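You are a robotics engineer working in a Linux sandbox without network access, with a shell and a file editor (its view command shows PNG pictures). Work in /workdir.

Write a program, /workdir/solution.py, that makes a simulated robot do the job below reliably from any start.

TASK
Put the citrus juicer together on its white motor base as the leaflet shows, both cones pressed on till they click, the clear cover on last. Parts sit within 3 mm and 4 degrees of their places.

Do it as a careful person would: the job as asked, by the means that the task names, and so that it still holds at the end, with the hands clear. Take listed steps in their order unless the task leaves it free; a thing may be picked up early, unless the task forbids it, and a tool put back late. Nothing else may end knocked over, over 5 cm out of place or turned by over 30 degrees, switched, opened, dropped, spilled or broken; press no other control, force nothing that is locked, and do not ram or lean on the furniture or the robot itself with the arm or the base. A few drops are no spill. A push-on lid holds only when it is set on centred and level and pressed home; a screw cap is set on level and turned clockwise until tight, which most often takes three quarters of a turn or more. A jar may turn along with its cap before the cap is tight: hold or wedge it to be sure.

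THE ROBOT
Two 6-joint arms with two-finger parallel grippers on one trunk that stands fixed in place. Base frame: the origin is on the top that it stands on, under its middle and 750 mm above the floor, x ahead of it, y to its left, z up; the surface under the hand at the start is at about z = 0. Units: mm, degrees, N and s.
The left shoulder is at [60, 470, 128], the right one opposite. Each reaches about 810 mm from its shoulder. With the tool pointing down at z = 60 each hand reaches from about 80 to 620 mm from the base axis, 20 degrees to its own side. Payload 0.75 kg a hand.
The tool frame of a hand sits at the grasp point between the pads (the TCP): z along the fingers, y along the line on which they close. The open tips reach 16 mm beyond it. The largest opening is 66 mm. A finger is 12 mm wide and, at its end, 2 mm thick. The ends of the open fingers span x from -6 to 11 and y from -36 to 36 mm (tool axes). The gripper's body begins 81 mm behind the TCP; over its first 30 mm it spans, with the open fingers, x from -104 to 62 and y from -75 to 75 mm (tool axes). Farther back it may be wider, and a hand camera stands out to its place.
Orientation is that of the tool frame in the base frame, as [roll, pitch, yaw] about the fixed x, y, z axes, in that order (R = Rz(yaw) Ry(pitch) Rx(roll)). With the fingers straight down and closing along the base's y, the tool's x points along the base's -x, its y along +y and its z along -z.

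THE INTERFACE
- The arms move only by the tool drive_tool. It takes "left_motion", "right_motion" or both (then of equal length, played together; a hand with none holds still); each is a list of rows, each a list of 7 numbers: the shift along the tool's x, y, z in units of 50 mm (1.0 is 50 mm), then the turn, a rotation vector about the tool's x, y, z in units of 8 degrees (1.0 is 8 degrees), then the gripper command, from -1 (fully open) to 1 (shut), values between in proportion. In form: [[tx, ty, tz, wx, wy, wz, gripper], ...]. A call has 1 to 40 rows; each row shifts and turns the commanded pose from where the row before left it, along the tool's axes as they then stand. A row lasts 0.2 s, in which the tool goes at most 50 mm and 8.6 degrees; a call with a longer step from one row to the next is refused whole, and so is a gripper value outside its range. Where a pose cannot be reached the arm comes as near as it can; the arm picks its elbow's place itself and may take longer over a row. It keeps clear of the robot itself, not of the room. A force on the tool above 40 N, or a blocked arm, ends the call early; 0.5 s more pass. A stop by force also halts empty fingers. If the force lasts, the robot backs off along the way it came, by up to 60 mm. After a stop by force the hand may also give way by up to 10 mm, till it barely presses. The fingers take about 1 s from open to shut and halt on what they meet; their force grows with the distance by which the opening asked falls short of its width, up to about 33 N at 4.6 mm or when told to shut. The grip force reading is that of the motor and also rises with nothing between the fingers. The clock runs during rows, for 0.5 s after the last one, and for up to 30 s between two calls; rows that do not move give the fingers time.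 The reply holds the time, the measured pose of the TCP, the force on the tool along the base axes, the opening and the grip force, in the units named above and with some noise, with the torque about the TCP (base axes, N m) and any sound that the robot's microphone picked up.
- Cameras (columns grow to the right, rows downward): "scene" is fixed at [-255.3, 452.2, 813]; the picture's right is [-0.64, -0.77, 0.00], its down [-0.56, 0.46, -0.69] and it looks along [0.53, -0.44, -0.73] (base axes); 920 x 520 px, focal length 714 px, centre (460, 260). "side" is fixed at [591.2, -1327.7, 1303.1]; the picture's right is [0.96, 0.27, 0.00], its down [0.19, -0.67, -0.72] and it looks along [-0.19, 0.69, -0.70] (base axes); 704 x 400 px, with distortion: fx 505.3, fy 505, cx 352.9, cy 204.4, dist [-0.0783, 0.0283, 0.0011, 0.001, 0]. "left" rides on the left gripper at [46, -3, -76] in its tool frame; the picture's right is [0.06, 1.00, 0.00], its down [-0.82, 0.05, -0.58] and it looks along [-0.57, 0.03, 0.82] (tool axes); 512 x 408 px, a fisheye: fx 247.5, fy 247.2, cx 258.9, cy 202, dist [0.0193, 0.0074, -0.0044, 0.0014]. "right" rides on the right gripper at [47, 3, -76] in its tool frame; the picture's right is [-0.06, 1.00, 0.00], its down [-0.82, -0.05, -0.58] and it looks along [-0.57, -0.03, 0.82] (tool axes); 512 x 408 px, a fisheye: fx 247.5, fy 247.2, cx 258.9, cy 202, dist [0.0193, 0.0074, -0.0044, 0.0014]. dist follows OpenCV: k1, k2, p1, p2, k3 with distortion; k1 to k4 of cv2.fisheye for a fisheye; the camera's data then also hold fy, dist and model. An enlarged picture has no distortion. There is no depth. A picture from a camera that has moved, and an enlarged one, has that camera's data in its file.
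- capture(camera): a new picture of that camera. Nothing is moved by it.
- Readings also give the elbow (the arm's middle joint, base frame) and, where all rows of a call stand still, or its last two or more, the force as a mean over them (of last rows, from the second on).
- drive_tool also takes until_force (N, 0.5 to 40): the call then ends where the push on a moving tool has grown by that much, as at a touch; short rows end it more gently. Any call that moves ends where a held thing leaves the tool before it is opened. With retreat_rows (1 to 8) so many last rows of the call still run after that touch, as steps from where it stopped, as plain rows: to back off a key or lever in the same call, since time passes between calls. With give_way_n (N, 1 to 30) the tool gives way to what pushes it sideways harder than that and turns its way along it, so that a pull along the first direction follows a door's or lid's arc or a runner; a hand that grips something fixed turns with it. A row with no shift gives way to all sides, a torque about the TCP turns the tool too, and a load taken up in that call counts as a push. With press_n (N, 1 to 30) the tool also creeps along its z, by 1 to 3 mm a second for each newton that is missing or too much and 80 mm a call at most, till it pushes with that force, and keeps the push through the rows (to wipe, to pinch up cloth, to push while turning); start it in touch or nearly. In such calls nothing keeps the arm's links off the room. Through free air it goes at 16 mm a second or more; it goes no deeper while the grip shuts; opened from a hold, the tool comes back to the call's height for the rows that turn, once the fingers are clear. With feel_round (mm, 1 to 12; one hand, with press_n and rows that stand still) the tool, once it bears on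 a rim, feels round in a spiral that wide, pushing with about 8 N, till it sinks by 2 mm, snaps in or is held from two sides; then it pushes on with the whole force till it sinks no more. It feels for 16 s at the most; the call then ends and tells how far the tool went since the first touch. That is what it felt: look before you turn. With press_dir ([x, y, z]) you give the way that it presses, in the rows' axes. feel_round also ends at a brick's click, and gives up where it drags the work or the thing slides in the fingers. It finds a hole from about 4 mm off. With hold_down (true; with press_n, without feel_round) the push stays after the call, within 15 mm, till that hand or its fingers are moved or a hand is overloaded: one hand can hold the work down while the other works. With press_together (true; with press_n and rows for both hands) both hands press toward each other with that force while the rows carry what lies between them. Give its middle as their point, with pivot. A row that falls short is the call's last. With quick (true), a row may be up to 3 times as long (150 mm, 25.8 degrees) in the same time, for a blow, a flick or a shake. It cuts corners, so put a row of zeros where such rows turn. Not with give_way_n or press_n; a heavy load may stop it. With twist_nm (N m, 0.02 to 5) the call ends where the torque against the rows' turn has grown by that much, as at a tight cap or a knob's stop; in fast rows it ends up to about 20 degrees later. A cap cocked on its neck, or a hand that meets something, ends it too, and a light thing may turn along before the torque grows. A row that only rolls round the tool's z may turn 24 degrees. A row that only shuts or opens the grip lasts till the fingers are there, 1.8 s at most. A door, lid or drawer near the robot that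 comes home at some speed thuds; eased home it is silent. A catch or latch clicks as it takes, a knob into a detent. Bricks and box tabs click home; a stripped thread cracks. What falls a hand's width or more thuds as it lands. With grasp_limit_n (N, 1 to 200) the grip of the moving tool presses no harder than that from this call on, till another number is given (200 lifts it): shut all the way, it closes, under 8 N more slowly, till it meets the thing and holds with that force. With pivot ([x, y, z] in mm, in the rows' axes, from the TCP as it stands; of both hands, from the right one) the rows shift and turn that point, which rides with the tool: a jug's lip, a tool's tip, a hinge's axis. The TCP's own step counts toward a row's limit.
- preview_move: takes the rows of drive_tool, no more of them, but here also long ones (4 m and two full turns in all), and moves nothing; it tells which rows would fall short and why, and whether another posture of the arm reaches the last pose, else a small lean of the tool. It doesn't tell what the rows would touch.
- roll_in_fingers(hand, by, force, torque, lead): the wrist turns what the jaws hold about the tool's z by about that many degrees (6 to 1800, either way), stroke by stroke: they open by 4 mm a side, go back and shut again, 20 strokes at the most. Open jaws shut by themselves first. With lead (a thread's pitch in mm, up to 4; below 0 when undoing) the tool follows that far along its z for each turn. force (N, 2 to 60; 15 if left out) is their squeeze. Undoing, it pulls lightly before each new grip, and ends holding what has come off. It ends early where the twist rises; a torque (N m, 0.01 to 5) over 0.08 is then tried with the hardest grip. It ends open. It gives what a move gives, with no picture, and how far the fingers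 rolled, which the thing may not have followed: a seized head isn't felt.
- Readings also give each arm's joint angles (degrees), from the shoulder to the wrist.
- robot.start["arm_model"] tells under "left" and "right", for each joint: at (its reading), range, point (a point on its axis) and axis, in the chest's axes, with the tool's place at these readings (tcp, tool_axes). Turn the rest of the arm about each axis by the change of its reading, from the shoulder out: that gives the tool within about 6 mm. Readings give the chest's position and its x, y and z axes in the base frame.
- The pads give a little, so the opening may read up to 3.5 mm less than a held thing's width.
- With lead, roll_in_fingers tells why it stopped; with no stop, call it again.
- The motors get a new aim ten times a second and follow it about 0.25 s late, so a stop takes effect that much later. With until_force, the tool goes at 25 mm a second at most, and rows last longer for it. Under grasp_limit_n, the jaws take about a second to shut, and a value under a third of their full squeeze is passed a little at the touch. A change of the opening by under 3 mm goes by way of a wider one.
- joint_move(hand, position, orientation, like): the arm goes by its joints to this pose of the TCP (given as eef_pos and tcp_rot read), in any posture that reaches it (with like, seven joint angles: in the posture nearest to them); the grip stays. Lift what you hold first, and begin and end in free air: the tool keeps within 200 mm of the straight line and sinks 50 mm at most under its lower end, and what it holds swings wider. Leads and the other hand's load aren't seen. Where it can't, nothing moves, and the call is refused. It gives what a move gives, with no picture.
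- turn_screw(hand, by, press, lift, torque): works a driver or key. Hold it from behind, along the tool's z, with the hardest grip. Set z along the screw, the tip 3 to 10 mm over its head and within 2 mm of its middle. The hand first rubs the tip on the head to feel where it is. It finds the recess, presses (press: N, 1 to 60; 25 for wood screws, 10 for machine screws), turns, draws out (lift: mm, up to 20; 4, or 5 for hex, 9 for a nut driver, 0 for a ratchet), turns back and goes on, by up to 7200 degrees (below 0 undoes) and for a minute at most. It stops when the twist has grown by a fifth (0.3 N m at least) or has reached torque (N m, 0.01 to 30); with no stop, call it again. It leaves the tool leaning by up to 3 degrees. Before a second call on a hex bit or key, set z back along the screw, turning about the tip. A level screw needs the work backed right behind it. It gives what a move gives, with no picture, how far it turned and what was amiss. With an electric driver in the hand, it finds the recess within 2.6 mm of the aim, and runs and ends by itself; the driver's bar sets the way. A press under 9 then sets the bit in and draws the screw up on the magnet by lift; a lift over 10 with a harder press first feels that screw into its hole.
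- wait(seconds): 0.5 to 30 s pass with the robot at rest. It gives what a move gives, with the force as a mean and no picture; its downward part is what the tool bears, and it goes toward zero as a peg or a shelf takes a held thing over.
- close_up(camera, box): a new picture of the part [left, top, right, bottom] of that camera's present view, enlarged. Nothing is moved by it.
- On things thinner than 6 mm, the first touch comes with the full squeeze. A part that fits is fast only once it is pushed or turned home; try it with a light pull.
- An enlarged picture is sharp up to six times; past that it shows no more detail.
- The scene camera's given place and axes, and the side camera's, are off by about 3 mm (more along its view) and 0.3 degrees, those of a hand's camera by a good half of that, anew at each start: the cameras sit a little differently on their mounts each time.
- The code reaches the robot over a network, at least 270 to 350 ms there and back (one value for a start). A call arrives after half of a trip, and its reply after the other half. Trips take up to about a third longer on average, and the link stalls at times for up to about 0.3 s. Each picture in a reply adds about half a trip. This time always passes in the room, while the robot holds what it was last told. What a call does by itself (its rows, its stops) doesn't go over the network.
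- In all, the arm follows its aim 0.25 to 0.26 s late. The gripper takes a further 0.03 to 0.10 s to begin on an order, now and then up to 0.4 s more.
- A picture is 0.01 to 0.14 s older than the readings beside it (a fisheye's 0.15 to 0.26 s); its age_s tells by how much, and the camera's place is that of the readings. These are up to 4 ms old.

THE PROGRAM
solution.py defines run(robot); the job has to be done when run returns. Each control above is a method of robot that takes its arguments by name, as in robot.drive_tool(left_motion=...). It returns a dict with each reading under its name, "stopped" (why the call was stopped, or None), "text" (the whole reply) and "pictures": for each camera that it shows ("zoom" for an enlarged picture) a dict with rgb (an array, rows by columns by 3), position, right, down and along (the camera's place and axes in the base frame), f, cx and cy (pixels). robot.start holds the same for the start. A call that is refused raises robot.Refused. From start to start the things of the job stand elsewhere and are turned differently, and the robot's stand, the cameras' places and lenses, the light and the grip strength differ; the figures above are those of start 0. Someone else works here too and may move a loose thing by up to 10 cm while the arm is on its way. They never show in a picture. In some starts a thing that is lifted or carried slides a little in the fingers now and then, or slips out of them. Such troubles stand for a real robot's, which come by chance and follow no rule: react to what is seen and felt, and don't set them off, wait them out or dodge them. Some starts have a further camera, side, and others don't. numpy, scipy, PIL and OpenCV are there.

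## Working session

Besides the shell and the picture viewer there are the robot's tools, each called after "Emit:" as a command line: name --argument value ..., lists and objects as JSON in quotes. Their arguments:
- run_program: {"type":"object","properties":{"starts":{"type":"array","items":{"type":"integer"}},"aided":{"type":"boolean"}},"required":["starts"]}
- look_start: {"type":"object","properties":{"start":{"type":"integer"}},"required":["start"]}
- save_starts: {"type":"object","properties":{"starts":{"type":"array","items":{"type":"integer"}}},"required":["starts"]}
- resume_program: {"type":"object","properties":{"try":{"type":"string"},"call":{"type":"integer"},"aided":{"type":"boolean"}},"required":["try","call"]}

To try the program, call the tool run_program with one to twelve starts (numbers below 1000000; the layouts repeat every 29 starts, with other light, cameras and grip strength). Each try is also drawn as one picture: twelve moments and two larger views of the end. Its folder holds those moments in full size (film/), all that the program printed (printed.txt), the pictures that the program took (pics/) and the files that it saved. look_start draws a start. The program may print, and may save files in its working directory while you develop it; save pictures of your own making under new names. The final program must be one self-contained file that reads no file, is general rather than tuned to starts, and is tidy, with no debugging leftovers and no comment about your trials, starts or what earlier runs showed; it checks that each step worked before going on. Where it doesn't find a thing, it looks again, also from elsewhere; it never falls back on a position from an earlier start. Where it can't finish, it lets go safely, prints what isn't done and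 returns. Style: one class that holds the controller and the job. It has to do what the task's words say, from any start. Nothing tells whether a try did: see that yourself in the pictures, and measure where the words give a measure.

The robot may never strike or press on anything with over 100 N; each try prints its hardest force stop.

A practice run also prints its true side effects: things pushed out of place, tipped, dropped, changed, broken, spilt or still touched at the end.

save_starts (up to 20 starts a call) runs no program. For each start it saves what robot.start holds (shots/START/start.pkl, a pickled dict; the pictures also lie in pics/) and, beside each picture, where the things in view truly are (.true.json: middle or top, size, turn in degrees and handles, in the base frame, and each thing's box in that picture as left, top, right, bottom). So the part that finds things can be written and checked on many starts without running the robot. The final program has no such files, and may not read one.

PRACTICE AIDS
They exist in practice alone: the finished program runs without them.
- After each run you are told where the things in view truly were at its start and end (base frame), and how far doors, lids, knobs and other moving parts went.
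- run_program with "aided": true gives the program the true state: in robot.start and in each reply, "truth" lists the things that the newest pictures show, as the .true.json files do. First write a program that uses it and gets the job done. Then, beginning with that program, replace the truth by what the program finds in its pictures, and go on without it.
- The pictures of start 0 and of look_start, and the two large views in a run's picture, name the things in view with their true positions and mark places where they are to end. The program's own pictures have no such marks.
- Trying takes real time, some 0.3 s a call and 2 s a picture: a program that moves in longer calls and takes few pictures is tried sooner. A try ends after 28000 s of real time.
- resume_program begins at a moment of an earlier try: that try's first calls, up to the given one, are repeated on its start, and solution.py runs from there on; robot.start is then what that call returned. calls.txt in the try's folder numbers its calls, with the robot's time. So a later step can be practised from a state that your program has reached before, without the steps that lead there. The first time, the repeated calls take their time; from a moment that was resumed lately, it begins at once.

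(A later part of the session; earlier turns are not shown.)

Emit:
run_program --starts '[18]'

```text
start 18: the program crashed; ended at 38 s after 35 calls; force stops 0; side effects: none; picture: runs/009_start18/film.png
truly, at the start (base frame, mm): juicer motor base middle [241.0, -1.0, 29.0], turned -3.0 degrees; drive spindle middle [354.0, -28.0, 48.0], turned 88.0 degrees; juicer jug middle [270.0, 165.0, 30.0], turned -179.0 degrees; pulp strainer middle [223.0, -197.0, 11.0], turned 100.0 degrees; pulp sweep middle [320.0, 328.0, 8.0], turned 94.0 degrees; juicer cover middle [266.0, -393.0, 40.0], turned 52.0 degrees; small juicing cone middle [371.0, -127.0, 17.0], turned 68.0 degrees; large juicing cone middle [406.0, 108.0, 24.0], turned 90.0 degrees; leaflet middle [580.0, 20.0, 133.0], turned -99.0 degrees; mill spring middle [268.0, 420.0, 8.0], turned 90.0 degrees; pepper mill knob middle [348.0, 440.0, 9.0], turned 90.0 degrees; pepper mill foot middle [263.0, 493.0, 10.0], turned 90.0 degrees; pepper grinder ring middle [363.0, 515.0, 7.0], turned 90.0 degrees; pepper mill body middle [283.0, 580.0, 44.0], turned 90.0 degrees; pepper mill head middle [383.0, 603.0, 17.0], turned -90.0 degrees
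truly, at the end (base frame, mm): juicer motor base middle [241.0, -1.0, 29.0], turned -3.0 degrees; drive spindle middle [354.0, -28.0, 48.0], turned 88.0 degrees; juicer jug middle [270.0, 165.0, 30.0], turned -179.0 degrees; pulp strainer middle [223.0, -197.0, 11.0], turned 100.0 degrees; pulp sweep middle [320.0, 328.0, 8.0], turned 94.0 degrees; juicer cover middle [266.0, -393.0, 40.0], turned 52.0 degrees; small juicing cone middle [371.0, -127.0, 17.0], turned 68.0 degrees; large juicing cone middle [406.0, 108.0, 24.0], turned 90.0 degrees; mill spring middle [268.0, 420.0, 8.0], turned 90.0 degrees; pepper mill knob middle [348.0, 440.0, 9.0], turned 90.0 degrees; pepper mill foot middle [263.0, 493.0, 10.0], turned 90.0 degrees; pepper grinder ring middle [363.0, 515.0, 7.0], turned 90.0 degrees; leaflet middle [580.0, 20.0, 133.0], turned -99.0 degrees; pepper mill body middle [283.0, 580.0, 44.0], turned 90.0 degrees; pepper mill head middle [383.0, 603.0, 17.0], turned -90.0 degrees
18] q [0.22 2.74 0.88 0.22 0.36 0.16] c-q [-0.07 -2.26 -0.58 -0.04 -0.18  0.02] [0.9, 0.5, -2.7] 25.3
0.2 cmd [0.1  0.32 0.2  0.12 0.12 0.12] q [ 0.19  2.58  0.8  -0.09  0.47  0.16] c-q [-0.09 -2.26 -0.6   0.21 -0.35 -0.04] [1.0, 0.2, -1.7] 26.3
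0 cmd [0. 0. 0. 0. 0. 0.] q [ 0.19  2.42  0.53 -0.09  0.43  0.06] c-q [-0.19 -2.42 -0.53  0.09 -0.43 -0.06] [-0.1, -1.4, -2.7] 27.3
-1 cmd [-0.5 -1.6 -1.  -0.6 -0.6 -0.6] q [-0.19  0.64 -0.31 -0.68 -0.01 -0.23] c-q [-0.31 -2.24 -0.69  0.08 -0.59 -0.37] [-0.2, 1.1, -2.8] 28.3
-1 cmd [-0.5 -1.6 -1.  -0.6 -0.6 -0.6] q [-0.26  0.58 -0.47 -0.68  0.   -0.32] c-q [-0.24 -2.18 -0.53  0.08 -0.6  -0.28] [0.1, -0.5, -3.0] 29.3
-1 cmd [-0.5 -1.6 -1.  -0.6 -0.6 -0.6] q [-0.31  0.58 -0.54 -0.68 -0.04 -0.34] c-q [-0.19 -2.18 -0.46  0.08 -0.56 -0.26] [0.4, 1.6, -2.7] 30.4
1 cmd [0.5 1.6 1.  0.6 0.6 0.6] q [0.51 1.66 0.59 0.11 0.57 0.93] c-q [-0.01 -0.06  0.41  0.49  0.03 -0.33] [0.1, 1.0, 1.1] 31.4
1 cmd [0.5 1.6 1.  0.6 0.6 0.6] q [0.51 1.73 0.71 0.13 0.57 0.97] c-q [-0.01 -0.13  0.29  0.47  0.03 -0.37] [0.1, 0.4, 0.7] 32.4
1 cmd [0.5 1.6 1.  0.6 0.6 0.6] q [0.51 1.78 0.72 0.18 0.6  0.92] c-q [-0.01 -0.18  0.28  0.42 -0.   -0.32] [0.9, -0.5, 1.6] 33.4
2 cmd [1.  3.2 2.  1.2 1.2 1.2] q [0.76 3.51 1.3  1.18 1.37 1.14] c-q [ 0.24 -0.31  0.7   0.02 -0.17  0.06] [-0.2, -0.4, 0.7] 34.4
2 cmd [1.  3.2 2.  1.2 1.2 1.2] q [0.78 3.53 1.48 1.22 1.35 1.14] c-q [ 0.22 -0.33  0.52 -0.02 -0.15  0.06] [0.2, 0.7, 1.2] 35.4
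4 cmd [2.  6.4 4.  2.4 2.4 2.4] q [1.92 6.56 3.85 2.33 2.07 2.26] c-q [ 0.08 -0.16  0.15  0.07  0.33  0.14] [1.1, 0.0, 0.6] 36.6
4 cmd [2.  6.4 4.  2.4 2.4 2.4] q [2.03 6.62 3.9  2.3  2.17 2.47] c-q [-0.03 -0.22  0.1   0.1   0.23 -0.07] [2.1, 0.7, 0.9] 37.6
Traceback (most recent call last):
  File "solution.py", line 13, in run
    c.go(h,a.fk(q0+s*sc),n=1,hold=0)
    ~~~~^^^^^^^^^^^^^^^^^^^^^^^^^^^^
  File "/workdir/dev/ctl.py", line 18, in go
    s.r=s.robot.drive_tool(**{h+'_motion':rows[:40]}); rows=rows[40:]
        ~~~~~~~~~~~~~~~~~~^^^^^^^^^^^^^^^^^^^^^^^^^^^
Refused: row 1 steps farther than a row can; nothing moved
```

```bash
cd /workdir; d=$(ls -d runs/* | tail -1); cut -c1-200 $d/printed.txt | sed 's/cmd.*\] q/q/' | head -24
```

```text
0 q [-0.12  2.09  0.24 -0.19 -0.06  0.42] c-q [ 0.12 -2.09 -0.24  0.19  0.06 -0.42] [2.8, 6.1, 0.9] 5.6
0.3 q [0.04 2.07 0.59 0.09 0.2  0.15] c-q [ 0.11 -1.59 -0.29  0.09 -0.02  0.03] [0.8, 2.7, -0.6] 6.8
0.6 q [0.12 2.06 0.79 0.28 0.21 0.26] c-q [ 0.18 -1.1  -0.19  0.08  0.15  0.1 ] [1.9, 4.1, 1.6] 7.9
0.9 q [0.33 2.04 1.08 0.4  0.22 0.44] c-q [ 0.12 -0.6  -0.18  0.14  0.32  0.1 ] [1.2, 2.1, 1.3] 8.9
1.2 q [0.38 2.06 1.34 0.61 0.36 0.44] c-q [ 0.22 -0.14 -0.14  0.11  0.36  0.28] [1.0, 0.9, 2.6] 9.9
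1.4 q [0.5  2.2  1.56 0.82 0.48 0.56] c-q [ 0.2   0.04 -0.16  0.02  0.36  0.28] [0.9, 0.2, 1.0] 11.0
1.5 q [0.49 2.5  1.6  1.02 0.68 0.57] c-q [ 0.26 -0.1  -0.1  -0.12  0.22  0.33] [0.9, -0.1, 1.8] 12.0
1.6 q [0.64 2.57 1.67 0.99 0.76 0.75] c-q [ 0.16 -0.01 -0.07 -0.03  0.2   0.21] [0.8, 1.8, 1.3] 13.0
1.7 q [0.64 2.93 1.7  1.   1.22 0.75] c-q [ 0.21 -0.21 -0.    0.02 -0.2   0.27] [-0.6, -2.3, 0.5] 14.1
1.8 q [0.65 2.94 1.73 1.   1.22 0.76] c-q [ 0.25 -0.06  0.07  0.08 -0.14  0.32] [1.2, -0.3, 1.4] 15.1
1.8 q [0.64 3.01 1.77 1.   1.17 0.75] c-q [ 0.26 -0.13  0.03  0.08 -0.09  0.33] [1.1, 0.4, 1.2] 16.1
1.8 q [0.66 3.02 1.8  1.   1.16 0.76] c-q [ 0.24 -0.14  0.    0.08 -0.08  0.32] [0.6, 0.7, 0.6] 17.1
1.5 q [0.65 3.06 1.77 1.   1.14 0.76] c-q [ 0.1  -0.66 -0.27 -0.1  -0.24  0.14] [-0.6, -0.7, 1.0] 18.1
1.2 q [0.68 3.02 1.78 0.71 1.06 0.77] c-q [-0.08 -1.1  -0.58  0.01 -0.34 -0.05] [-1.3, -3.3, -1.9] 19.1
0.9 q [0.55 3.04 1.61 0.6  0.89 0.63] c-q [-0.1  -1.6  -0.71 -0.06 -0.35 -0.09] [-0.2, -0.6, -2.2] 20.2
0.7 q [0.54 3.02 1.35 0.31 0.76 0.56] c-q [-0.19 -1.9  -0.65  0.11 -0.34 -0.14] [-1.5, -1.2, -2.8] 21.2
0.6 q [0.54 3.01 1.09 0.3  0.74 0.56] c-q [-0.24 -2.05 -0.49  0.06 -0.38 -0.2 ] [-0.7, -1.8, -2.4] 22.2
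0.5 q [0.52 2.98 0.93 0.26 0.75 0.56] c-q [-0.27 -2.18 -0.43  0.04 -0.45 -0.26] [-1.2, -1.5, -2.6] 23.2
0.4 q [0.42 2.76 0.87 0.21 0.37 0.36] c-q [-0.22 -2.12 -0.47  0.03 -0.13 -0.12] [1.2, 3.1, -0.6] 24.2
0.3 q [0.22 2.74 0.88 0.22 0.36 0.16] c-q [-0.07 -2.26 -0.58 -0.04 -0.18  0.02] [0.9, 0.5, -2.7] 25.3
0.2 q [ 0.19  2.58  0.8  -0.09  0.47  0.16] c-q [-0.09 -2.26 -0.6   0.21 -0.35 -0.04] [1.0, 0.2, -1.7] 26.3
0 q [ 0.19  2.42  0.53 -0.09  0.43  0.06] c-q [-0.19 -2.42 -0.53  0.09 -0.43 -0.06] [-0.1, -1.4, -2.7] 27.3
-1 q [-0.19  0.64 -0.31 -0.68 -0.01 -0.23] c-q [-0.31 -2.24 -0.69  0.08 -0.59 -0.37] [-0.2, 1.1, -2.8] 28.3
-1 q [-0.26  0.58 -0.47 -0.68  0.   -0.32] c-q [-0.24 -2.18 -0.53  0.08 -0.6  -0.28] [0.1, -0.5, -3.0] 29.3
```

```bash
cd /workdir; ls -la . dev runs; cat dev/kin.py dev/vis.py dev/ctl.py
```

```text
.:
total 36
drwxr-xr-x  7 agent agent 4096 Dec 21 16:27 .
drwxr-xr-x 22 root  root  4096 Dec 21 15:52 ..
drwxr-xr-x  3 agent agent 4096 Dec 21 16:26 dev
drwxr-xr-x  2 agent agent 4096 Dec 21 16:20 pics
drwxr-xr-x 14 agent agent 4096 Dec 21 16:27 runs
drwxr-xr-x 31 agent agent 4096 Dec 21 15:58 shots
-rw-r--r--  1 agent agent  901 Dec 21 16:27 solution.py
drwxr-xr-x  3 agent agent 4096 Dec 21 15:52 start0

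dev:
total 68
drwxr-xr-x 3 agent agent 4096 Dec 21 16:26 .
drwxr-xr-x 7 agent agent 4096 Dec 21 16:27 ..
drwxr-xr-x 2 agent agent 4096 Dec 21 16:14 __pycache__
-rw-r--r-- 1 agent agent  580 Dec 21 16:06 an1.py
-rw-r--r-- 1 agent agent 1669 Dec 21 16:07 ctl.py
-rw-r--r-- 1 agent agent 8855 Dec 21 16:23 fit.py
-rw-r--r-- 1 agent agent  719 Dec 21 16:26 fr.py
-rw-r--r-- 1 agent agent 3310 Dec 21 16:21 geo.py
-rw-r--r-- 1 agent agent 2157 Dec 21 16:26 kfit.py
-rw-r--r-- 1 agent agent  949 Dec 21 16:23 kfit0.py
-rw-r--r-- 1 agent agent 2239 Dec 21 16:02 kin.py
-rw-r--r-- 1 agent agent 1128 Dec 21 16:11 rect.py
-rw-r--r-- 1 agent agent  379 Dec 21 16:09 show.py
-rw-r--r-- 1 agent agent  679 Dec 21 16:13 t1.py
-rw-r--r-- 1 agent agent 2433 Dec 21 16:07 vis.py

runs:
total 56
drwxr-xr-x 14 agent agent 4096 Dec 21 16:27 .
drwxr-xr-x  7 agent agent 4096 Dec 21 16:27 ..
drwxr-xr-x  4 agent agent 4096 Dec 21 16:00 003_start27
drwxr-xr-x  4 agent agent 4096 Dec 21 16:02 004_start0
drwxr-xr-x  4 agent agent 4096 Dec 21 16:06 005_start0
drwxr-xr-x  4 agent agent 4096 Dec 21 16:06 005_start18
drwxr-xr-x  4 agent agent 4096 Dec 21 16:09 006_start18
drwxr-xr-x  4 agent agent 4096 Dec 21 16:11 007_start12
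drwxr-xr-x  4 agent agent 4096 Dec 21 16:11 007_start17
drwxr-xr-x  4 agent agent 4096 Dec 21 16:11 007_start5
drwxr-xr-x  4 agent agent 4096 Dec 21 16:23 008_start18
drwxr-xr-x  4 agent agent 4096 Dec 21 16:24 008_start21
drwxr-xr-x  4 agent agent 4096 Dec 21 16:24 008_start5
drwxr-xr-x  4 agent agent 4096 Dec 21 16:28 009_start18
import numpy as np
from scipy.spatial.transform import Rotation as Rot
J6=[0,1,3,4,5,6]
def rotv(v): return Rot.from_rotvec(v).as_matrix()
def logR(R): return Rot.from_matrix(R).as_rotvec()
def rpy(a): return Rot.from_euler('xyz',a,degrees=True).as_matrix()
def torpy(R): return Rot.from_matrix(R).as_euler('xyz',degrees=True)
def T(R,p):
    M=np.eye(4); M[:3,:3]=R; M[:3,3]=p; return M
def inv(M): return T(M[:3,:3].T,-M[:3,:3].T@M[:3,3])
def down(yaw):  # yaw=0: tool x along -x
    return rpy([180,0,180+yaw])
class Arm:
    def __init__(s,start,h):
        m=start['arm_model'][h]
        c=np.array(start['chest position'])
        s.at=np.radians(np.array(m['at'])[J6])
        s.pt=np.array(m['point'])[J6]+c
        s.ax=np.array(m['axis'])[J6]; s.ax/=np.linalg.norm(s.ax,axis=1)[:,None]
        s.rng=np.radians(np.array(m['range'])[J6])
        u,_,vt=np.linalg.svd(np.array(m['tool_axes']).T)
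        s.T0=T(u@vt,np.array(m['tcp'])+c)
    def fk(s,q,jac=False):
        M=np.eye(4); P=[];A=[]
        for i in range(6):
            P.append(M[:3,:3]@s.pt[i]+M[:3,3]);A.append(M[:3,:3]@s.ax[i])
            R=rotv(s.ax[i]*(q[i]-s.at[i]))
            M=M@T(R,s.pt[i]-R@s.pt[i])
        M=M@s.T0
        if not jac: return M
        P=np.array(P);A=np.array(A)
        return M,np.vstack([np.cross(A,M[:3,3]-P).T,A.T]),P,A
    def ik(s,G,q):
        q=np.array(q,float)
        for _ in range(40):
            M,J,_,_=s.fk(q,True)
            e=np.r_[G[:3,3]-M[:3,3],200*logR(G[:3,:3]@M[:3,:3].T)]
            if np.abs(e).max()<1e-3: break
            J=J.copy();J[3:]*=200
            d=np.linalg.solve(J.T@J+1.0*np.eye(6),J.T@e)
            q+=d*min(1,0.4/np.abs(d).max())
        return q
def pose(r,h): return T(rpy(r[h+'_tcp_rot']),r[h+'_eef_pos'])
def joints(r,h): return np.radians(np.array(r[h+'_joint angles'])[J6])
def rows_to(A,B,g,step=30,ang=6,n=None):
    D=inv(A)@B
    w=logR(D[:3,:3])
    if n is None: n=int(max(1,np.ceil(np.linalg.norm(D[:3,3])/step),np.ceil(np.degrees(np.linalg.norm(w))/ang)))
    out=[];C=A
    for k in range(1,n+1):
        N=A@T(rotv(w*k/n),D[:3,3]*k/n)
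        d=inv(C)@N
        out.append([*map(float,d[:3,3]/50),*map(float,np.degrees(logR(d[:3,:3]))/8),float(g)]);C=N
    return out
import numpy as np, cv2, json
from PIL import Image
from kin import *
class View:
    def __init__(s,p):
        s.rgb=p['rgb']; s.f=p['f']; s.fy=p.get('fy',p['f']); s.cx=p['cx']; s.cy=p['cy']
        s.model=p.get('model'); s.dist=np.array(p.get('dist',[]),float)
        u,_,vt=np.linalg.svd(np.array([p['right'],p['down'],p['along']]).T)
        s.T=T(u@vt,p['position']); s.h,s.w=s.rgb.shape[:2]
    def pc(s,c):
        c=np.asarray(c,float); x,y,z=c[...,0],c[...,1],c[...,2]
        if s.model=='fisheye':
            r=np.hypot(x,y)+1e-9; t=np.arctan2(r,z); t2=t*t; k=s.dist
            d=t*(1+t2*(k[0]+t2*(k[1]+t2*(k[2]+t2*k[3]))))/r; a,b=x*d,y*d
        else:
            z=np.maximum(z,1e-3); a,b=x/z,y/z
            if s.model=='radial':
                k1,k2,p1,p2,k3=s.dist; r2=a*a+b*b; g=1+r2*(k1+r2*(k2+r2*k3))
                a,b=a*g+2*p1*a*b+p2*(r2+2*a*a),b*g+p1*(r2+2*b*b)+2*p2*a*b
        return np.stack([s.f*a+s.cx,s.fy*b+s.cy],-1)
    def proj(s,P): return s.pc((np.asarray(P,float)-s.T[:3,3])@s.T[:3,:3])
    def rayc(s,uv):
        uv=np.asarray(uv,float); a=(uv[...,0]-s.cx)/s.f; b=(uv[...,1]-s.cy)/s.fy
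        if s.model=='fisheye':
            d=np.hypot(a,b)+1e-9; t=d.copy(); k=s.dist
            for _ in range(8): t2=t*t; t=d/(1+t2*(k[0]+t2*(k[1]+t2*(k[2]+t2*k[3]))))
            return np.stack([np.sin(t)*a/d,np.sin(t)*b/d,np.cos(t)],-1)
        if s.model=='radial':
            k1,k2,p1,p2,k3=s.dist; a0,b0=a,b
            for _ in range(8):
                r2=a*a+b*b; g=1+r2*(k1+r2*(k2+r2*k3))
                a,b=(a0-2*p1*a*b-p2*(r2+2*a*a))/g,(b0-p1*(r2+2*b*b)-2*p2*a*b)/g
        v=np.stack([a,b,np.ones_like(a)],-1); return v/np.linalg.norm(v,axis=-1,keepdims=True)
    def ray(s,uv): return s.rayc(uv)@s.T[:3,:3].T
    def plane(s,uv,z):
        d=s.ray(uv); return s.T[:3,3]+d*((z-s.T[2,3])/d[...,2])[...,None]
def load(path):
    p=json.load(open(path+'.json')); p['rgb']=np.array(Image.open(path+'.png').convert('RGB')); return View(p)
def montage(ims,cols,out,scale=1):
    ims=[np.array(i) for i in ims]; h=max(i.shape[0] for i in ims); w=max(i.shape[1] for i in ims)
    W=np.zeros((h*((len(ims)+cols-1)//cols),w*cols,3),np.uint8)
    for j,i in enumerate(ims): W[(j//cols)*h:(j//cols)*h+i.shape[0],(j%cols)*w:(j%cols)*w+i.shape[1]]=i
    if scale!=1: W=cv2.resize(W,None,fx=scale,fy=scale,interpolation=cv2.INTER_AREA if scale<1 else cv2.INTER_CUBIC)
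    Image.fromarray(W).save(out)
from kin import *
from vis import *
import pickle
class Ctl:
    def __init__(s,robot):
        s.robot=robot; s.arm={h:Arm(robot.start,h) for h in('left','right')}; s.r=robot.start
        s.C={h:pose(s.r,h) for h in s.arm}; s.g={h:-1 for h in s.arm}; s.log=[]; s.n=0
    def keep(s,tag,h):
        s.log.append((tag,h,s.C[h].copy(),{k:v for k,v in s.r.items() if k not in('pictures',)}))
    def sync(s,h):
        P=pose(s.r,h)
        s.r=s.robot.joint_move(hand=h,position=list(P[:3,3]),orientation=list(torpy(P[:3,:3]))); s.C[h]=P; s.keep('jm',h)
    def go(s,h,G,hold=2,tag='go',**k):
        q=s.arm[h].ik(G,joints(s.r,h))
        assert np.linalg.norm(s.arm[h].fk(q)[:3,3]-G[:3,3])<.1 and q[2]>np.radians(10), ('reach',np.degrees(q))
        rows=rows_to(s.C[h],G,s.g[h],**k)+[[0,0,0,0,0,0,s.g[h]]]*hold
        while rows:
            s.r=s.robot.drive_tool(**{h+'_motion':rows[:40]}); rows=rows[40:]
        s.C[h]=G; s.keep(tag,h)
        if s.r['stopped']: print('stopped',s.r['stopped'])
    def grip(s,h,g,**k):
        s.g[h]=g; s.r=s.robot.drive_tool(**{h+'_motion':[[0,0,0,0,0,0,g]]*3},**k); s.keep('grip',h)
    def pic(s,cam,box=None,tag=''):
        r=s.robot.close_up(camera=cam,box=[float(b) for b in box]) if box is not None else s.robot.capture(camera=cam)
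        p=r['pictures']['zoom' if box is not None else cam]
        s.log.append(('pic',cam,tag,p)); return View(p)
    def save(s): pickle.dump(({k:v for k,v in s.robot.start.items()},s.log),open('log.pkl','wb'))
    def tool(s,h,p,lean=0,roll=0):
        sh=s.arm[h].pt[1]; az=np.degrees(np.arctan2(p[1]-sh[1],p[0]-sh[0]))
        return T(rpy([0,0,az])@rpy([0,-lean,0])@down(roll),p)
```

```bash
cd /workdir; cat dev/fit.py dev/kfit.py; cat solution.py
```

```text
from vis import *
PALE=(-1,0,1.); GREEN=(-.7,1,-.3); YELLOW=(0,1,-1.); ORANGE=(1,0,-1.); LIGHT=(.6,.6,.6); DARK=(-.6,-.6,-.6)
# outline: (r,z) from the axis at the bottom, outwards, up, back to the axis.
SH={
 'base':dict(prof=[(0,0),(67,0),(68,1),(68,8.8),(68.1,30),(67.9,43),(65.9,58),(62.9,58),(62.9,52),(12.9,52),(12,40),(0,40)],cue=PALE,skip=[1,2],
    rings=[(62.9,58,LIGHT),(12.9,52.2,LIGHT),(68,8.8,(.7,-1,.3)),(65.9,58,LIGHT)], ringdir=[(1,0),(1,0),(0,1),(-1,0)]),
 'strainer':dict(prof=[(6.4,0),(60,0),(60,12),(67.5,12.2),(67.5,16),(60.3,16),(60.3,22),(57.4,22),(57.4,4.2),(6.4,4.2)],cue=PALE,skip=[0,1,9],
    rings=[(57.4,22,LIGHT),(6.4,4.3,LIGHT),(60.3,22,LIGHT)], ringdir=[(1,0),(1,0),(-1,0)]),
 'spindle':dict(prof=[(0,0),(11.3,0),(11.3,12.6),(5,12.6),(5,84),(3.8,84),(3.8,95.1),(2.3,97),(0,97)],cue=PALE),
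 'jug':dict(prof=[(0,0),(61.4,0),(64.9,59.6),(0,59.6)],cue=PALE,clear=True,rings=[(9.55,47.5,LIGHT),(6.1,47.5,LIGHT),(61.95,59.6,LIGHT)],ringdir=[(-1,0),(1,0),(1,0)]),
 'cover':dict(prof=[(0,0),(65,0),(64.5,23.4),(57.5,45.6),(49,52.5),(30,60.5),(11,64),(0,64)],cue=PALE),
 'knob':dict(prof=[(0,64),(11,64.2),(12,78),(10.5,80),(0,80)],cue=GREEN),
 'small':dict(prof=[(0,0),(23,0),(23,2.6),(20,2.6),(20,12.5),(16.8,21),(12.4,27.4),(8,31.2),(3,34),(0,34)],cue=YELLOW),
 'large':dict(prof=[(0,0),(29,0),(29,11),(25.3,24.6),(21.7,31.7),(15.9,39.1),(7,46),(3,48),(0,48)],cue=ORANGE),
 'sweep':dict(prof=[(5.6,0),(11,0),(11,15),(5.6,15)],cue=GREEN,skip=[0,3],rings=[(5.6,15,LIGHT)],ringdir=[(1,0)]),
}
def raster(sh):
    P=np.array(sh['prof'],float); im=np.zeros((560,300),np.uint8)
    cv2.fillPoly(im,[np.round((P+[0,10])*4*16).astype(np.int32)],1,shift=4)
    sh['solid']=cv2.erode(im,np.ones((3,3),np.uint8),borderType=cv2.BORDER_REPLICATE)
STEPS=np.r_[np.arange(.6,20,.4),np.arange(20,160,1.)]
def blocked(sh,X,D):
    P=X[:,None]+D[:,None]*STEPS[None,:,None]
    r=np.minimum(np.hypot(P[...,0],P[...,1])*4+.5,299).astype(int); z=np.clip((P[...,2]+10)*4+.5,0,559).astype(int)
    return sh['solid'][z,r].any(1)
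def contour(sh,o,gap):
    if 'solid' not in sh: raster(sh)
    P=np.array(sh['prof'],float); d=np.roll(P,-1,0)-P; L=np.linalg.norm(d,axis=1); N=np.c_[d[:,1],-d[:,0]]/L[:,None]
    rho=np.hypot(o[0],o[1]); az=np.arctan2(o[1],o[0]); out=[]
    def lift(rz,th): rz=np.broadcast_to(rz,(len(th),2)); return np.c_[rz[:,0]*np.cos(th),rz[:,0]*np.sin(th),rz[:,1]]
    def circ(r): n=max(24,int(2*np.pi*r/gap)); th=np.arange(n)*2*np.pi/n; return th,np.c_[-np.sin(th),np.cos(th),0*th]
    for i,(r,z) in enumerate(P):
        a,b=N[i-1],N[i]
        if i in sh.get('skip',()): continue
        if r>0 and a[0]*b[1]-a[1]*b[0]>0:
            th,t=circ(r); X=lift(P[i],th); k=np.sum(lift(a,th)*(o-X),1)*np.sum(lift(b,th)*(o-X),1)<0
            out.append((X[k],t[k],lift(a+b,th)[k],np.tile([i,i,0.],(k.sum(),1))))
        c=(b[0]*r+b[1]*(z-o[2]))/(b[0]*rho+1e-9)
        if b[0]>0.05 and abs(c)<1 and r>0:
            n=max(1,int(L[i]/gap)); s=(np.arange(n)+.5)/n
            for sg in(-1,1):
                th=np.full(n,az+sg*np.arccos(c)); out.append((lift(P[i]+s[:,None]*d[i],th),lift(d[i]/L[i],th),lift(b,th),np.c_[np.full(n,i),np.full(n,(i+1)%len(P)),s]))
    X,t,m,ids=[np.concatenate(a) for a in zip(*out)]
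    v=X-o; v/=np.linalg.norm(v,axis=1)[:,None]; n=np.cross(t,v); n/=np.linalg.norm(n,axis=1)[:,None]+1e-9; n*=np.sign(np.sum(n*m,1))[:,None]
    k=~(blocked(sh,X+.4*n,v)|blocked(sh,X+.4*n,-v))
    out=[(X[k],t[k],-n[k],np.tile(sh['cue'],(k.sum(),1)),ids[k])]
    for j,((r,z,cue),dr) in enumerate(zip(sh.get('rings',()),sh.get('ringdir',()))):
        th,t=circ(r); X=lift((r,z),th); v=X-o; v/=np.linalg.norm(v,axis=1)[:,None]; n=np.cross(t,v); n/=np.linalg.norm(n,axis=1)[:,None]
        s=np.sum(n*lift(dr,th),1); n*=np.sign(s)[:,None]
        k=np.abs(s)>.15
        if not sh.get('clear'): k&=~blocked(sh,X,-v)
        out.append((X[k],t[k],n[k],np.tile(cue,(k.sum(),1)),np.tile([100+j,100+j,0.],(k.sum(),1))))
    return [np.concatenate(a) for a in zip(*out)]
def prep(v):
    if not hasattr(v,'img'):
        v.img=cv2.GaussianBlur(v.rgb.astype(np.float32),(0,0),.8)
        dark=(v.img.max(2)<48)&(np.ptp(v.img,axis=2)<16)
        dark=cv2.morphologyEx(dark.astype(np.uint8),cv2.MORPH_OPEN,np.ones((7,7),np.uint8))
        v.bad=cv2.dilate(dark,np.ones((7,7),np.uint8))
def edges(v,Xc,tc,nc,cue,L,thr=.012):
    prep(v)
    u=v.pc(Xc); tt=v.pc(Xc+.05*tc)-u; tt/=np.linalg.norm(tt,axis=1)[:,None]+1e-12
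    nn=np.c_[-tt[:,1],tt[:,0]]; sc=np.sum((v.pc(Xc+.05*nc)-u)*nn,1)/.05; nn*=np.sign(sc)[:,None]; sc=np.abs(sc)+1e-6
    s=np.arange(-L-2,L+2.01,.5)
    G=(u[:,None,None]+s[None,:,None,None]*nn[:,None,None]+np.array([-1.5,0,1.5])[None,None,:,None]*tt[:,None,None]-.5).astype(np.float32)
    G2=G.reshape(len(u),-1,2)
    p=cv2.remap(v.img,G2[...,0],G2[...,1],cv2.INTER_LINEAR,borderMode=cv2.BORDER_REPLICATE).reshape(len(u),len(s),3,3).mean(2)
    bad=cv2.remap(v.bad,G[:,:,1,0].copy(),G[:,:,1,1].copy(),cv2.INTER_NEAREST,borderMode=cv2.BORDER_CONSTANT,borderValue=1)>0
    seen=~bad[:,len(s)//2]&(Xc[:,2]>5)
    c=np.einsum('nsk,nk->ns',np.log(p+10),cue); g=np.gradient(c,.5,axis=1); g[bad]=0
    pk=(g>=np.roll(g,1,1))&(g>=np.roll(g,-1,1))&(np.abs(s)<=L)
    score=np.where(pk,np.sqrt(np.maximum(g,0))*np.exp(-.5*(s/(.8*L))**2),0); j=score.argmax(1); i=np.arange(len(u))
    ok=seen&(score[i,j]>0)&(g[i,j]>thr); j=np.clip(j,4,len(s)-5)
    e=p[i,j+4]-p[i,j-4]; m=np.gradient(np.einsum('nsk,nk->ns',p,e),axis=1)
    j=j+np.stack([m[i,j+k] for k in range(-2,3)],1).argmax(1)-2
    a,b,c=m[i,j-1],m[i,j],m[i,j+1]; off=s[j]+.5*np.clip(.5*(a-c)/np.minimum(a-2*b+c,-1e-6),-1,1)
    return u+off[:,None]*nn,ok,seen,sc,off
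def fit(v,names,M,sig=(10,5),Ls=(24,16,10,6,4,3),M0=None,geo=False):
    """M: object pose in the camera frame"""
    if isinstance(names,str): names=[names]
    M0=M.copy() if M0 is None else M0
    Pi=np.diag(1/np.r_[[sig[0]]*3,[np.radians(sig[1])]*3]**2)
    for L in Ls:
        o=inv(M)[:3,3]; gap=max(np.linalg.norm(o)/v.f*5,.8)
        cs=[contour(SH[n],o,gap) for n in names]
        X,t,n,cue,ids=[np.concatenate(a) for a in zip(*cs)]; who=np.concatenate([[k]*len(c[0]) for k,c in enumerate(cs)])
        R=M[:3,:3]; uv,ok,seen,sc,off=edges(v,X@R.T+M[:3,3],t@R.T,n@R.T,cue,L)
        ray=v.rayc(uv); scale=max(L/3,.7)
        for it in range(6):
            R=M[:3,:3]; Y=X@R.T; m=np.cross(ray,t@R.T); m/=np.linalg.norm(m,axis=1)[:,None]+1e-9; m*=np.sign(np.sum(m*(n@R.T),1))[:,None]
            e=np.sum(m*(Y+M[:3,3]),1)*sc; J=np.c_[m,np.cross(Y,m)]*sc[:,None]
            w=ok/(1+(e/scale)**2)**2/(scale**2*8)
            H=J.T@(J*w[:,None]); e0=np.r_[M[:3,3]-M0[:3,3],logR(R@M0[:3,:3].T)]
            d=-np.linalg.solve(H+Pi,J.T@(w*e)+Pi@e0)
            M=T(rotv(d[3:])@R,M[:3,3]+d[:3])
    good=ok&(np.abs(e)<1.2)
    return dict(M=M,H=H,frac=good.sum()/max(seen.sum(),1),n=good.sum(),vis=seen.mean(),uv=uv,good=good,ok=ok,X=X,e=e,J=J,w=w,ids=ids,who=who,m=m@R,sc=sc,rms=np.sqrt(np.mean(e[good]**2)) if good.any() else 9)
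def draw(v,fs,s=1):
    im=cv2.resize(v.rgb,None,fx=s,fy=s,interpolation=cv2.INTER_CUBIC).copy()
    for f in fs:
        u=v.pc(f['X']@f['M'][:3,:3].T+f['M'][:3,3])
        for a,g in zip(u,f['good']):
            if np.abs(a).max()<5000: cv2.circle(im,(int(a[0]*s),int(a[1]*s)),1 if s>1 else 0,(0,255,255) if g else (255,0,0),-1)
    return im
NAMES={'base':'juicer motor base','spindle':'drive spindle','jug':'juicer jug','strainer':'pulp strainer','sweep':'pulp sweep','small':'small juicing cone','large':'large juicing cone','cover':'juicer cover'}
SHORT={v:k for k,v in NAMES.items()}
def truepose(t):
    k=SHORT[t['name']]; p=np.array(t['centre'],float); p[2]=t['foot_top_z'][0]; a=np.radians(t['yaw']); u=np.array([np.cos(a),np.sin(a),0])
    if k=='jug': p+=u*8.5
    if k=='sweep': p-=u*12
    return T(rotv([0,0,a]),p)
def coarse(v,names,M,span):
    prep(v); o=inv(M)[:3,3]; R=M[:3,:3]
    X,t,n,cue,ids=[np.concatenate(a) for a in zip(*[contour(SH[k],o,max(np.linalg.norm(o)/v.f*8,1)) for k in names])]
    Xc=X@R.T+M[:3,3]; ctr=Xc.mean(0); dist=np.linalg.norm(ctr); a=np.cross(ctr,[0,1,0]); a/=np.linalg.norm(a); b=np.cross(ctr/dist,a)
    px=dist/v.f; lg=np.log(cv2.GaussianBlur(v.img,(0,0),1.5)+10); best=(-9,)
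    step=max(3*px,span/14); g=np.arange(-span,span+.1,step); S=(g[:,None,None]*a+g[None,:,None]*b).reshape(-1,3)
    nc=n@R.T*step*.8
    for k in(-.06,-.03,0,.03,.06):
        P=Xc[None]+S[:,None]+k*ctr
        ua=(v.pc(P+nc)-.5).astype(np.float32); ub=(v.pc(P-nc)-.5).astype(np.float32)
        f=lambda u,im:cv2.remap(im,u[...,0].copy(),u[...,1].copy(),cv2.INTER_LINEAR,borderMode=cv2.BORDER_REPLICATE)
        s=np.clip(np.einsum('snk,nk->sn',f(ua,lg)-f(ub,lg),cue),-.3,.3)*((f(ua,v.bad)+f(ub,v.bad))==0)
        s=s.mean(1); j=s.argmax()
        if s[j]>best[0]: best=(s[j],S[j]+k*ctr)
    return T(R,M[:3,3]+best[1]),best[0]
import sys,pickle,glob; sys.path.insert(0,'/workdir/dev')
from kin import *
from scipy.optimize import least_squares
np.set_printoptions(precision=2,suppress=True,linewidth=200)
def torque(a,q):
    M,J,P,A=a.fk(q,True); g=np.array([0,0,-9.81])
    ms=[(1,(P[1]+P[2])/2+.2*(P[2]-P[1]),.8),(2,P[2]+.35*(P[4]-P[2]),.32),(3,P[2]+.85*(P[4]-P[2]),.41),(4,P[4]+.2*(M[:3,3]-P[4]),.12),(5,M[:3,3]-110*M[:3,2]-10*M[:3,0],.67)]
    return np.array([sum(A[j]@np.cross((c-P[j])/1000,m*g) for k,c,m in ms if k>=j) for j in range(6)])
def run(d,h,use,show=False):
    st,out=pickle.load(open(d+'/fits.pkl','rb')); a=Arm(st,h)
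    O=[o for o in out if o['h']==h and o['k'] in('base','strainer','jug','cover','spindle') and o['frac']>.7 and not o['fish']]
    ks=sorted({o['k'] for o in O})
    for o in O: o['tau']=torque(a,o['q']); o['s']=np.sign(o['q']-o['qp'])
    def res(x,raw=False):
        R=[];off,comp,bl,bg,cam=x[:6],x[6:12],x[12:18],x[18:24],x[24:30]
        for o in O:
            q=o['q']+np.radians(off+comp*o['tau']+bl*o['s']+bg*np.tanh(o['tau']/.03))
            C=a.fk(q)@o['TC']@T(rotv(np.radians(cam[3:])),cam[:3]); E=C@o['M']; j=30+2*ks.index(o['k'])
            hgt=40
            p=E[:3,3]+hgt*E[:3,2]-o['W'][:3,3]-np.r_[x[j:j+2],hgt]
            R.append(np.r_[p,np.degrees(E[:2,2])])
        R=np.array(R)
        if raw: return R
        sig=np.r_[[3]*6,[2 if 'c' in use else 1e-4]*6,[1 if 'b' in use else 1e-4]*6,[1 if 'g' in use else 1e-4]*6,[2]*3,[.2]*3,[.4]*(2*len(ks))]
        return np.r_[(R/[.4,.4,.5,.2,.2]).ravel(),x/sig]
    x=np.zeros(30+2*len(ks))
    for it in range(3):
        r=res(x); J=np.array([(res(x+1e-3*e)-r)/1e-3 for e in np.eye(len(x))]).T; x=x-np.linalg.lstsq(J,r,rcond=None)[0]
    R=res(x,True)
    print(d[-8:],h,use,'n',len(O),'rms',np.sqrt((R**2).mean(0)),'\n    off',x[:6],'comp',x[6:12],'bl',x[12:18],'bg',x[18:24],'cam',x[24:30])
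    if show:
        for o,r in zip(O,R): print('   ',o['k'],np.degrees(o['q']).round(),o['tau'],r)
if __name__=='__main__':
  for d in sorted(glob.glob('runs/008_*')):
    for h in('left','right'):
        for use in sys.argv[1:]: run(d,h,use,show=(use=='-' and '18' in d[-3:]))
import sys, pickle; sys.path.insert(0,'/workdir/dev')
from ctl import *
np.set_printoptions(precision=2,suppress=True,linewidth=200)
def run(robot):
    c=Ctl(robot); h='right'; a=c.arm[h]
    c.sync(h)
    c.go(h,c.tool(h,[250,-60,200],15))
    q0=a.ik(c.C[h],joints(c.r,h)); sc=np.radians([.5,1.6,1,.6,.6,.6])
    def rd(): 
        q=joints(c.r,h); M,J,_,_=a.fk(q,True); P=pose(c.r,h); e=np.r_[P[:3,3]-M[:3,3],logR(P[:3,:3]@M[:3,:3].T)]
        W=np.r_[[1/.08]*3,[1/np.radians(.05)]*3]; A=np.vstack([J*W[:,None],np.eye(6)/np.radians(.04)]); return q+np.linalg.lstsq(A,np.r_[e*W,np.zeros(6)],rcond=None)[0]
    for s in [0,.3,.6,.9,1.2,1.4,1.5,1.6,1.7,1.8,1.8,1.8,1.5,1.2,.9,.7,.6,.5,.4,.3,.2,0,-1,-1,-1,1,1,1,2,2,4,4,-4,-4]:
        c.go(h,a.fk(q0+s*sc),n=1,hold=0)
        print(s,'cmd',np.degrees(s*sc),'q',np.degrees(rd()-q0),'c-q',np.degrees(s*sc+q0-rd()),c.r[h+'_contact_force'],c.r['clock'])
```

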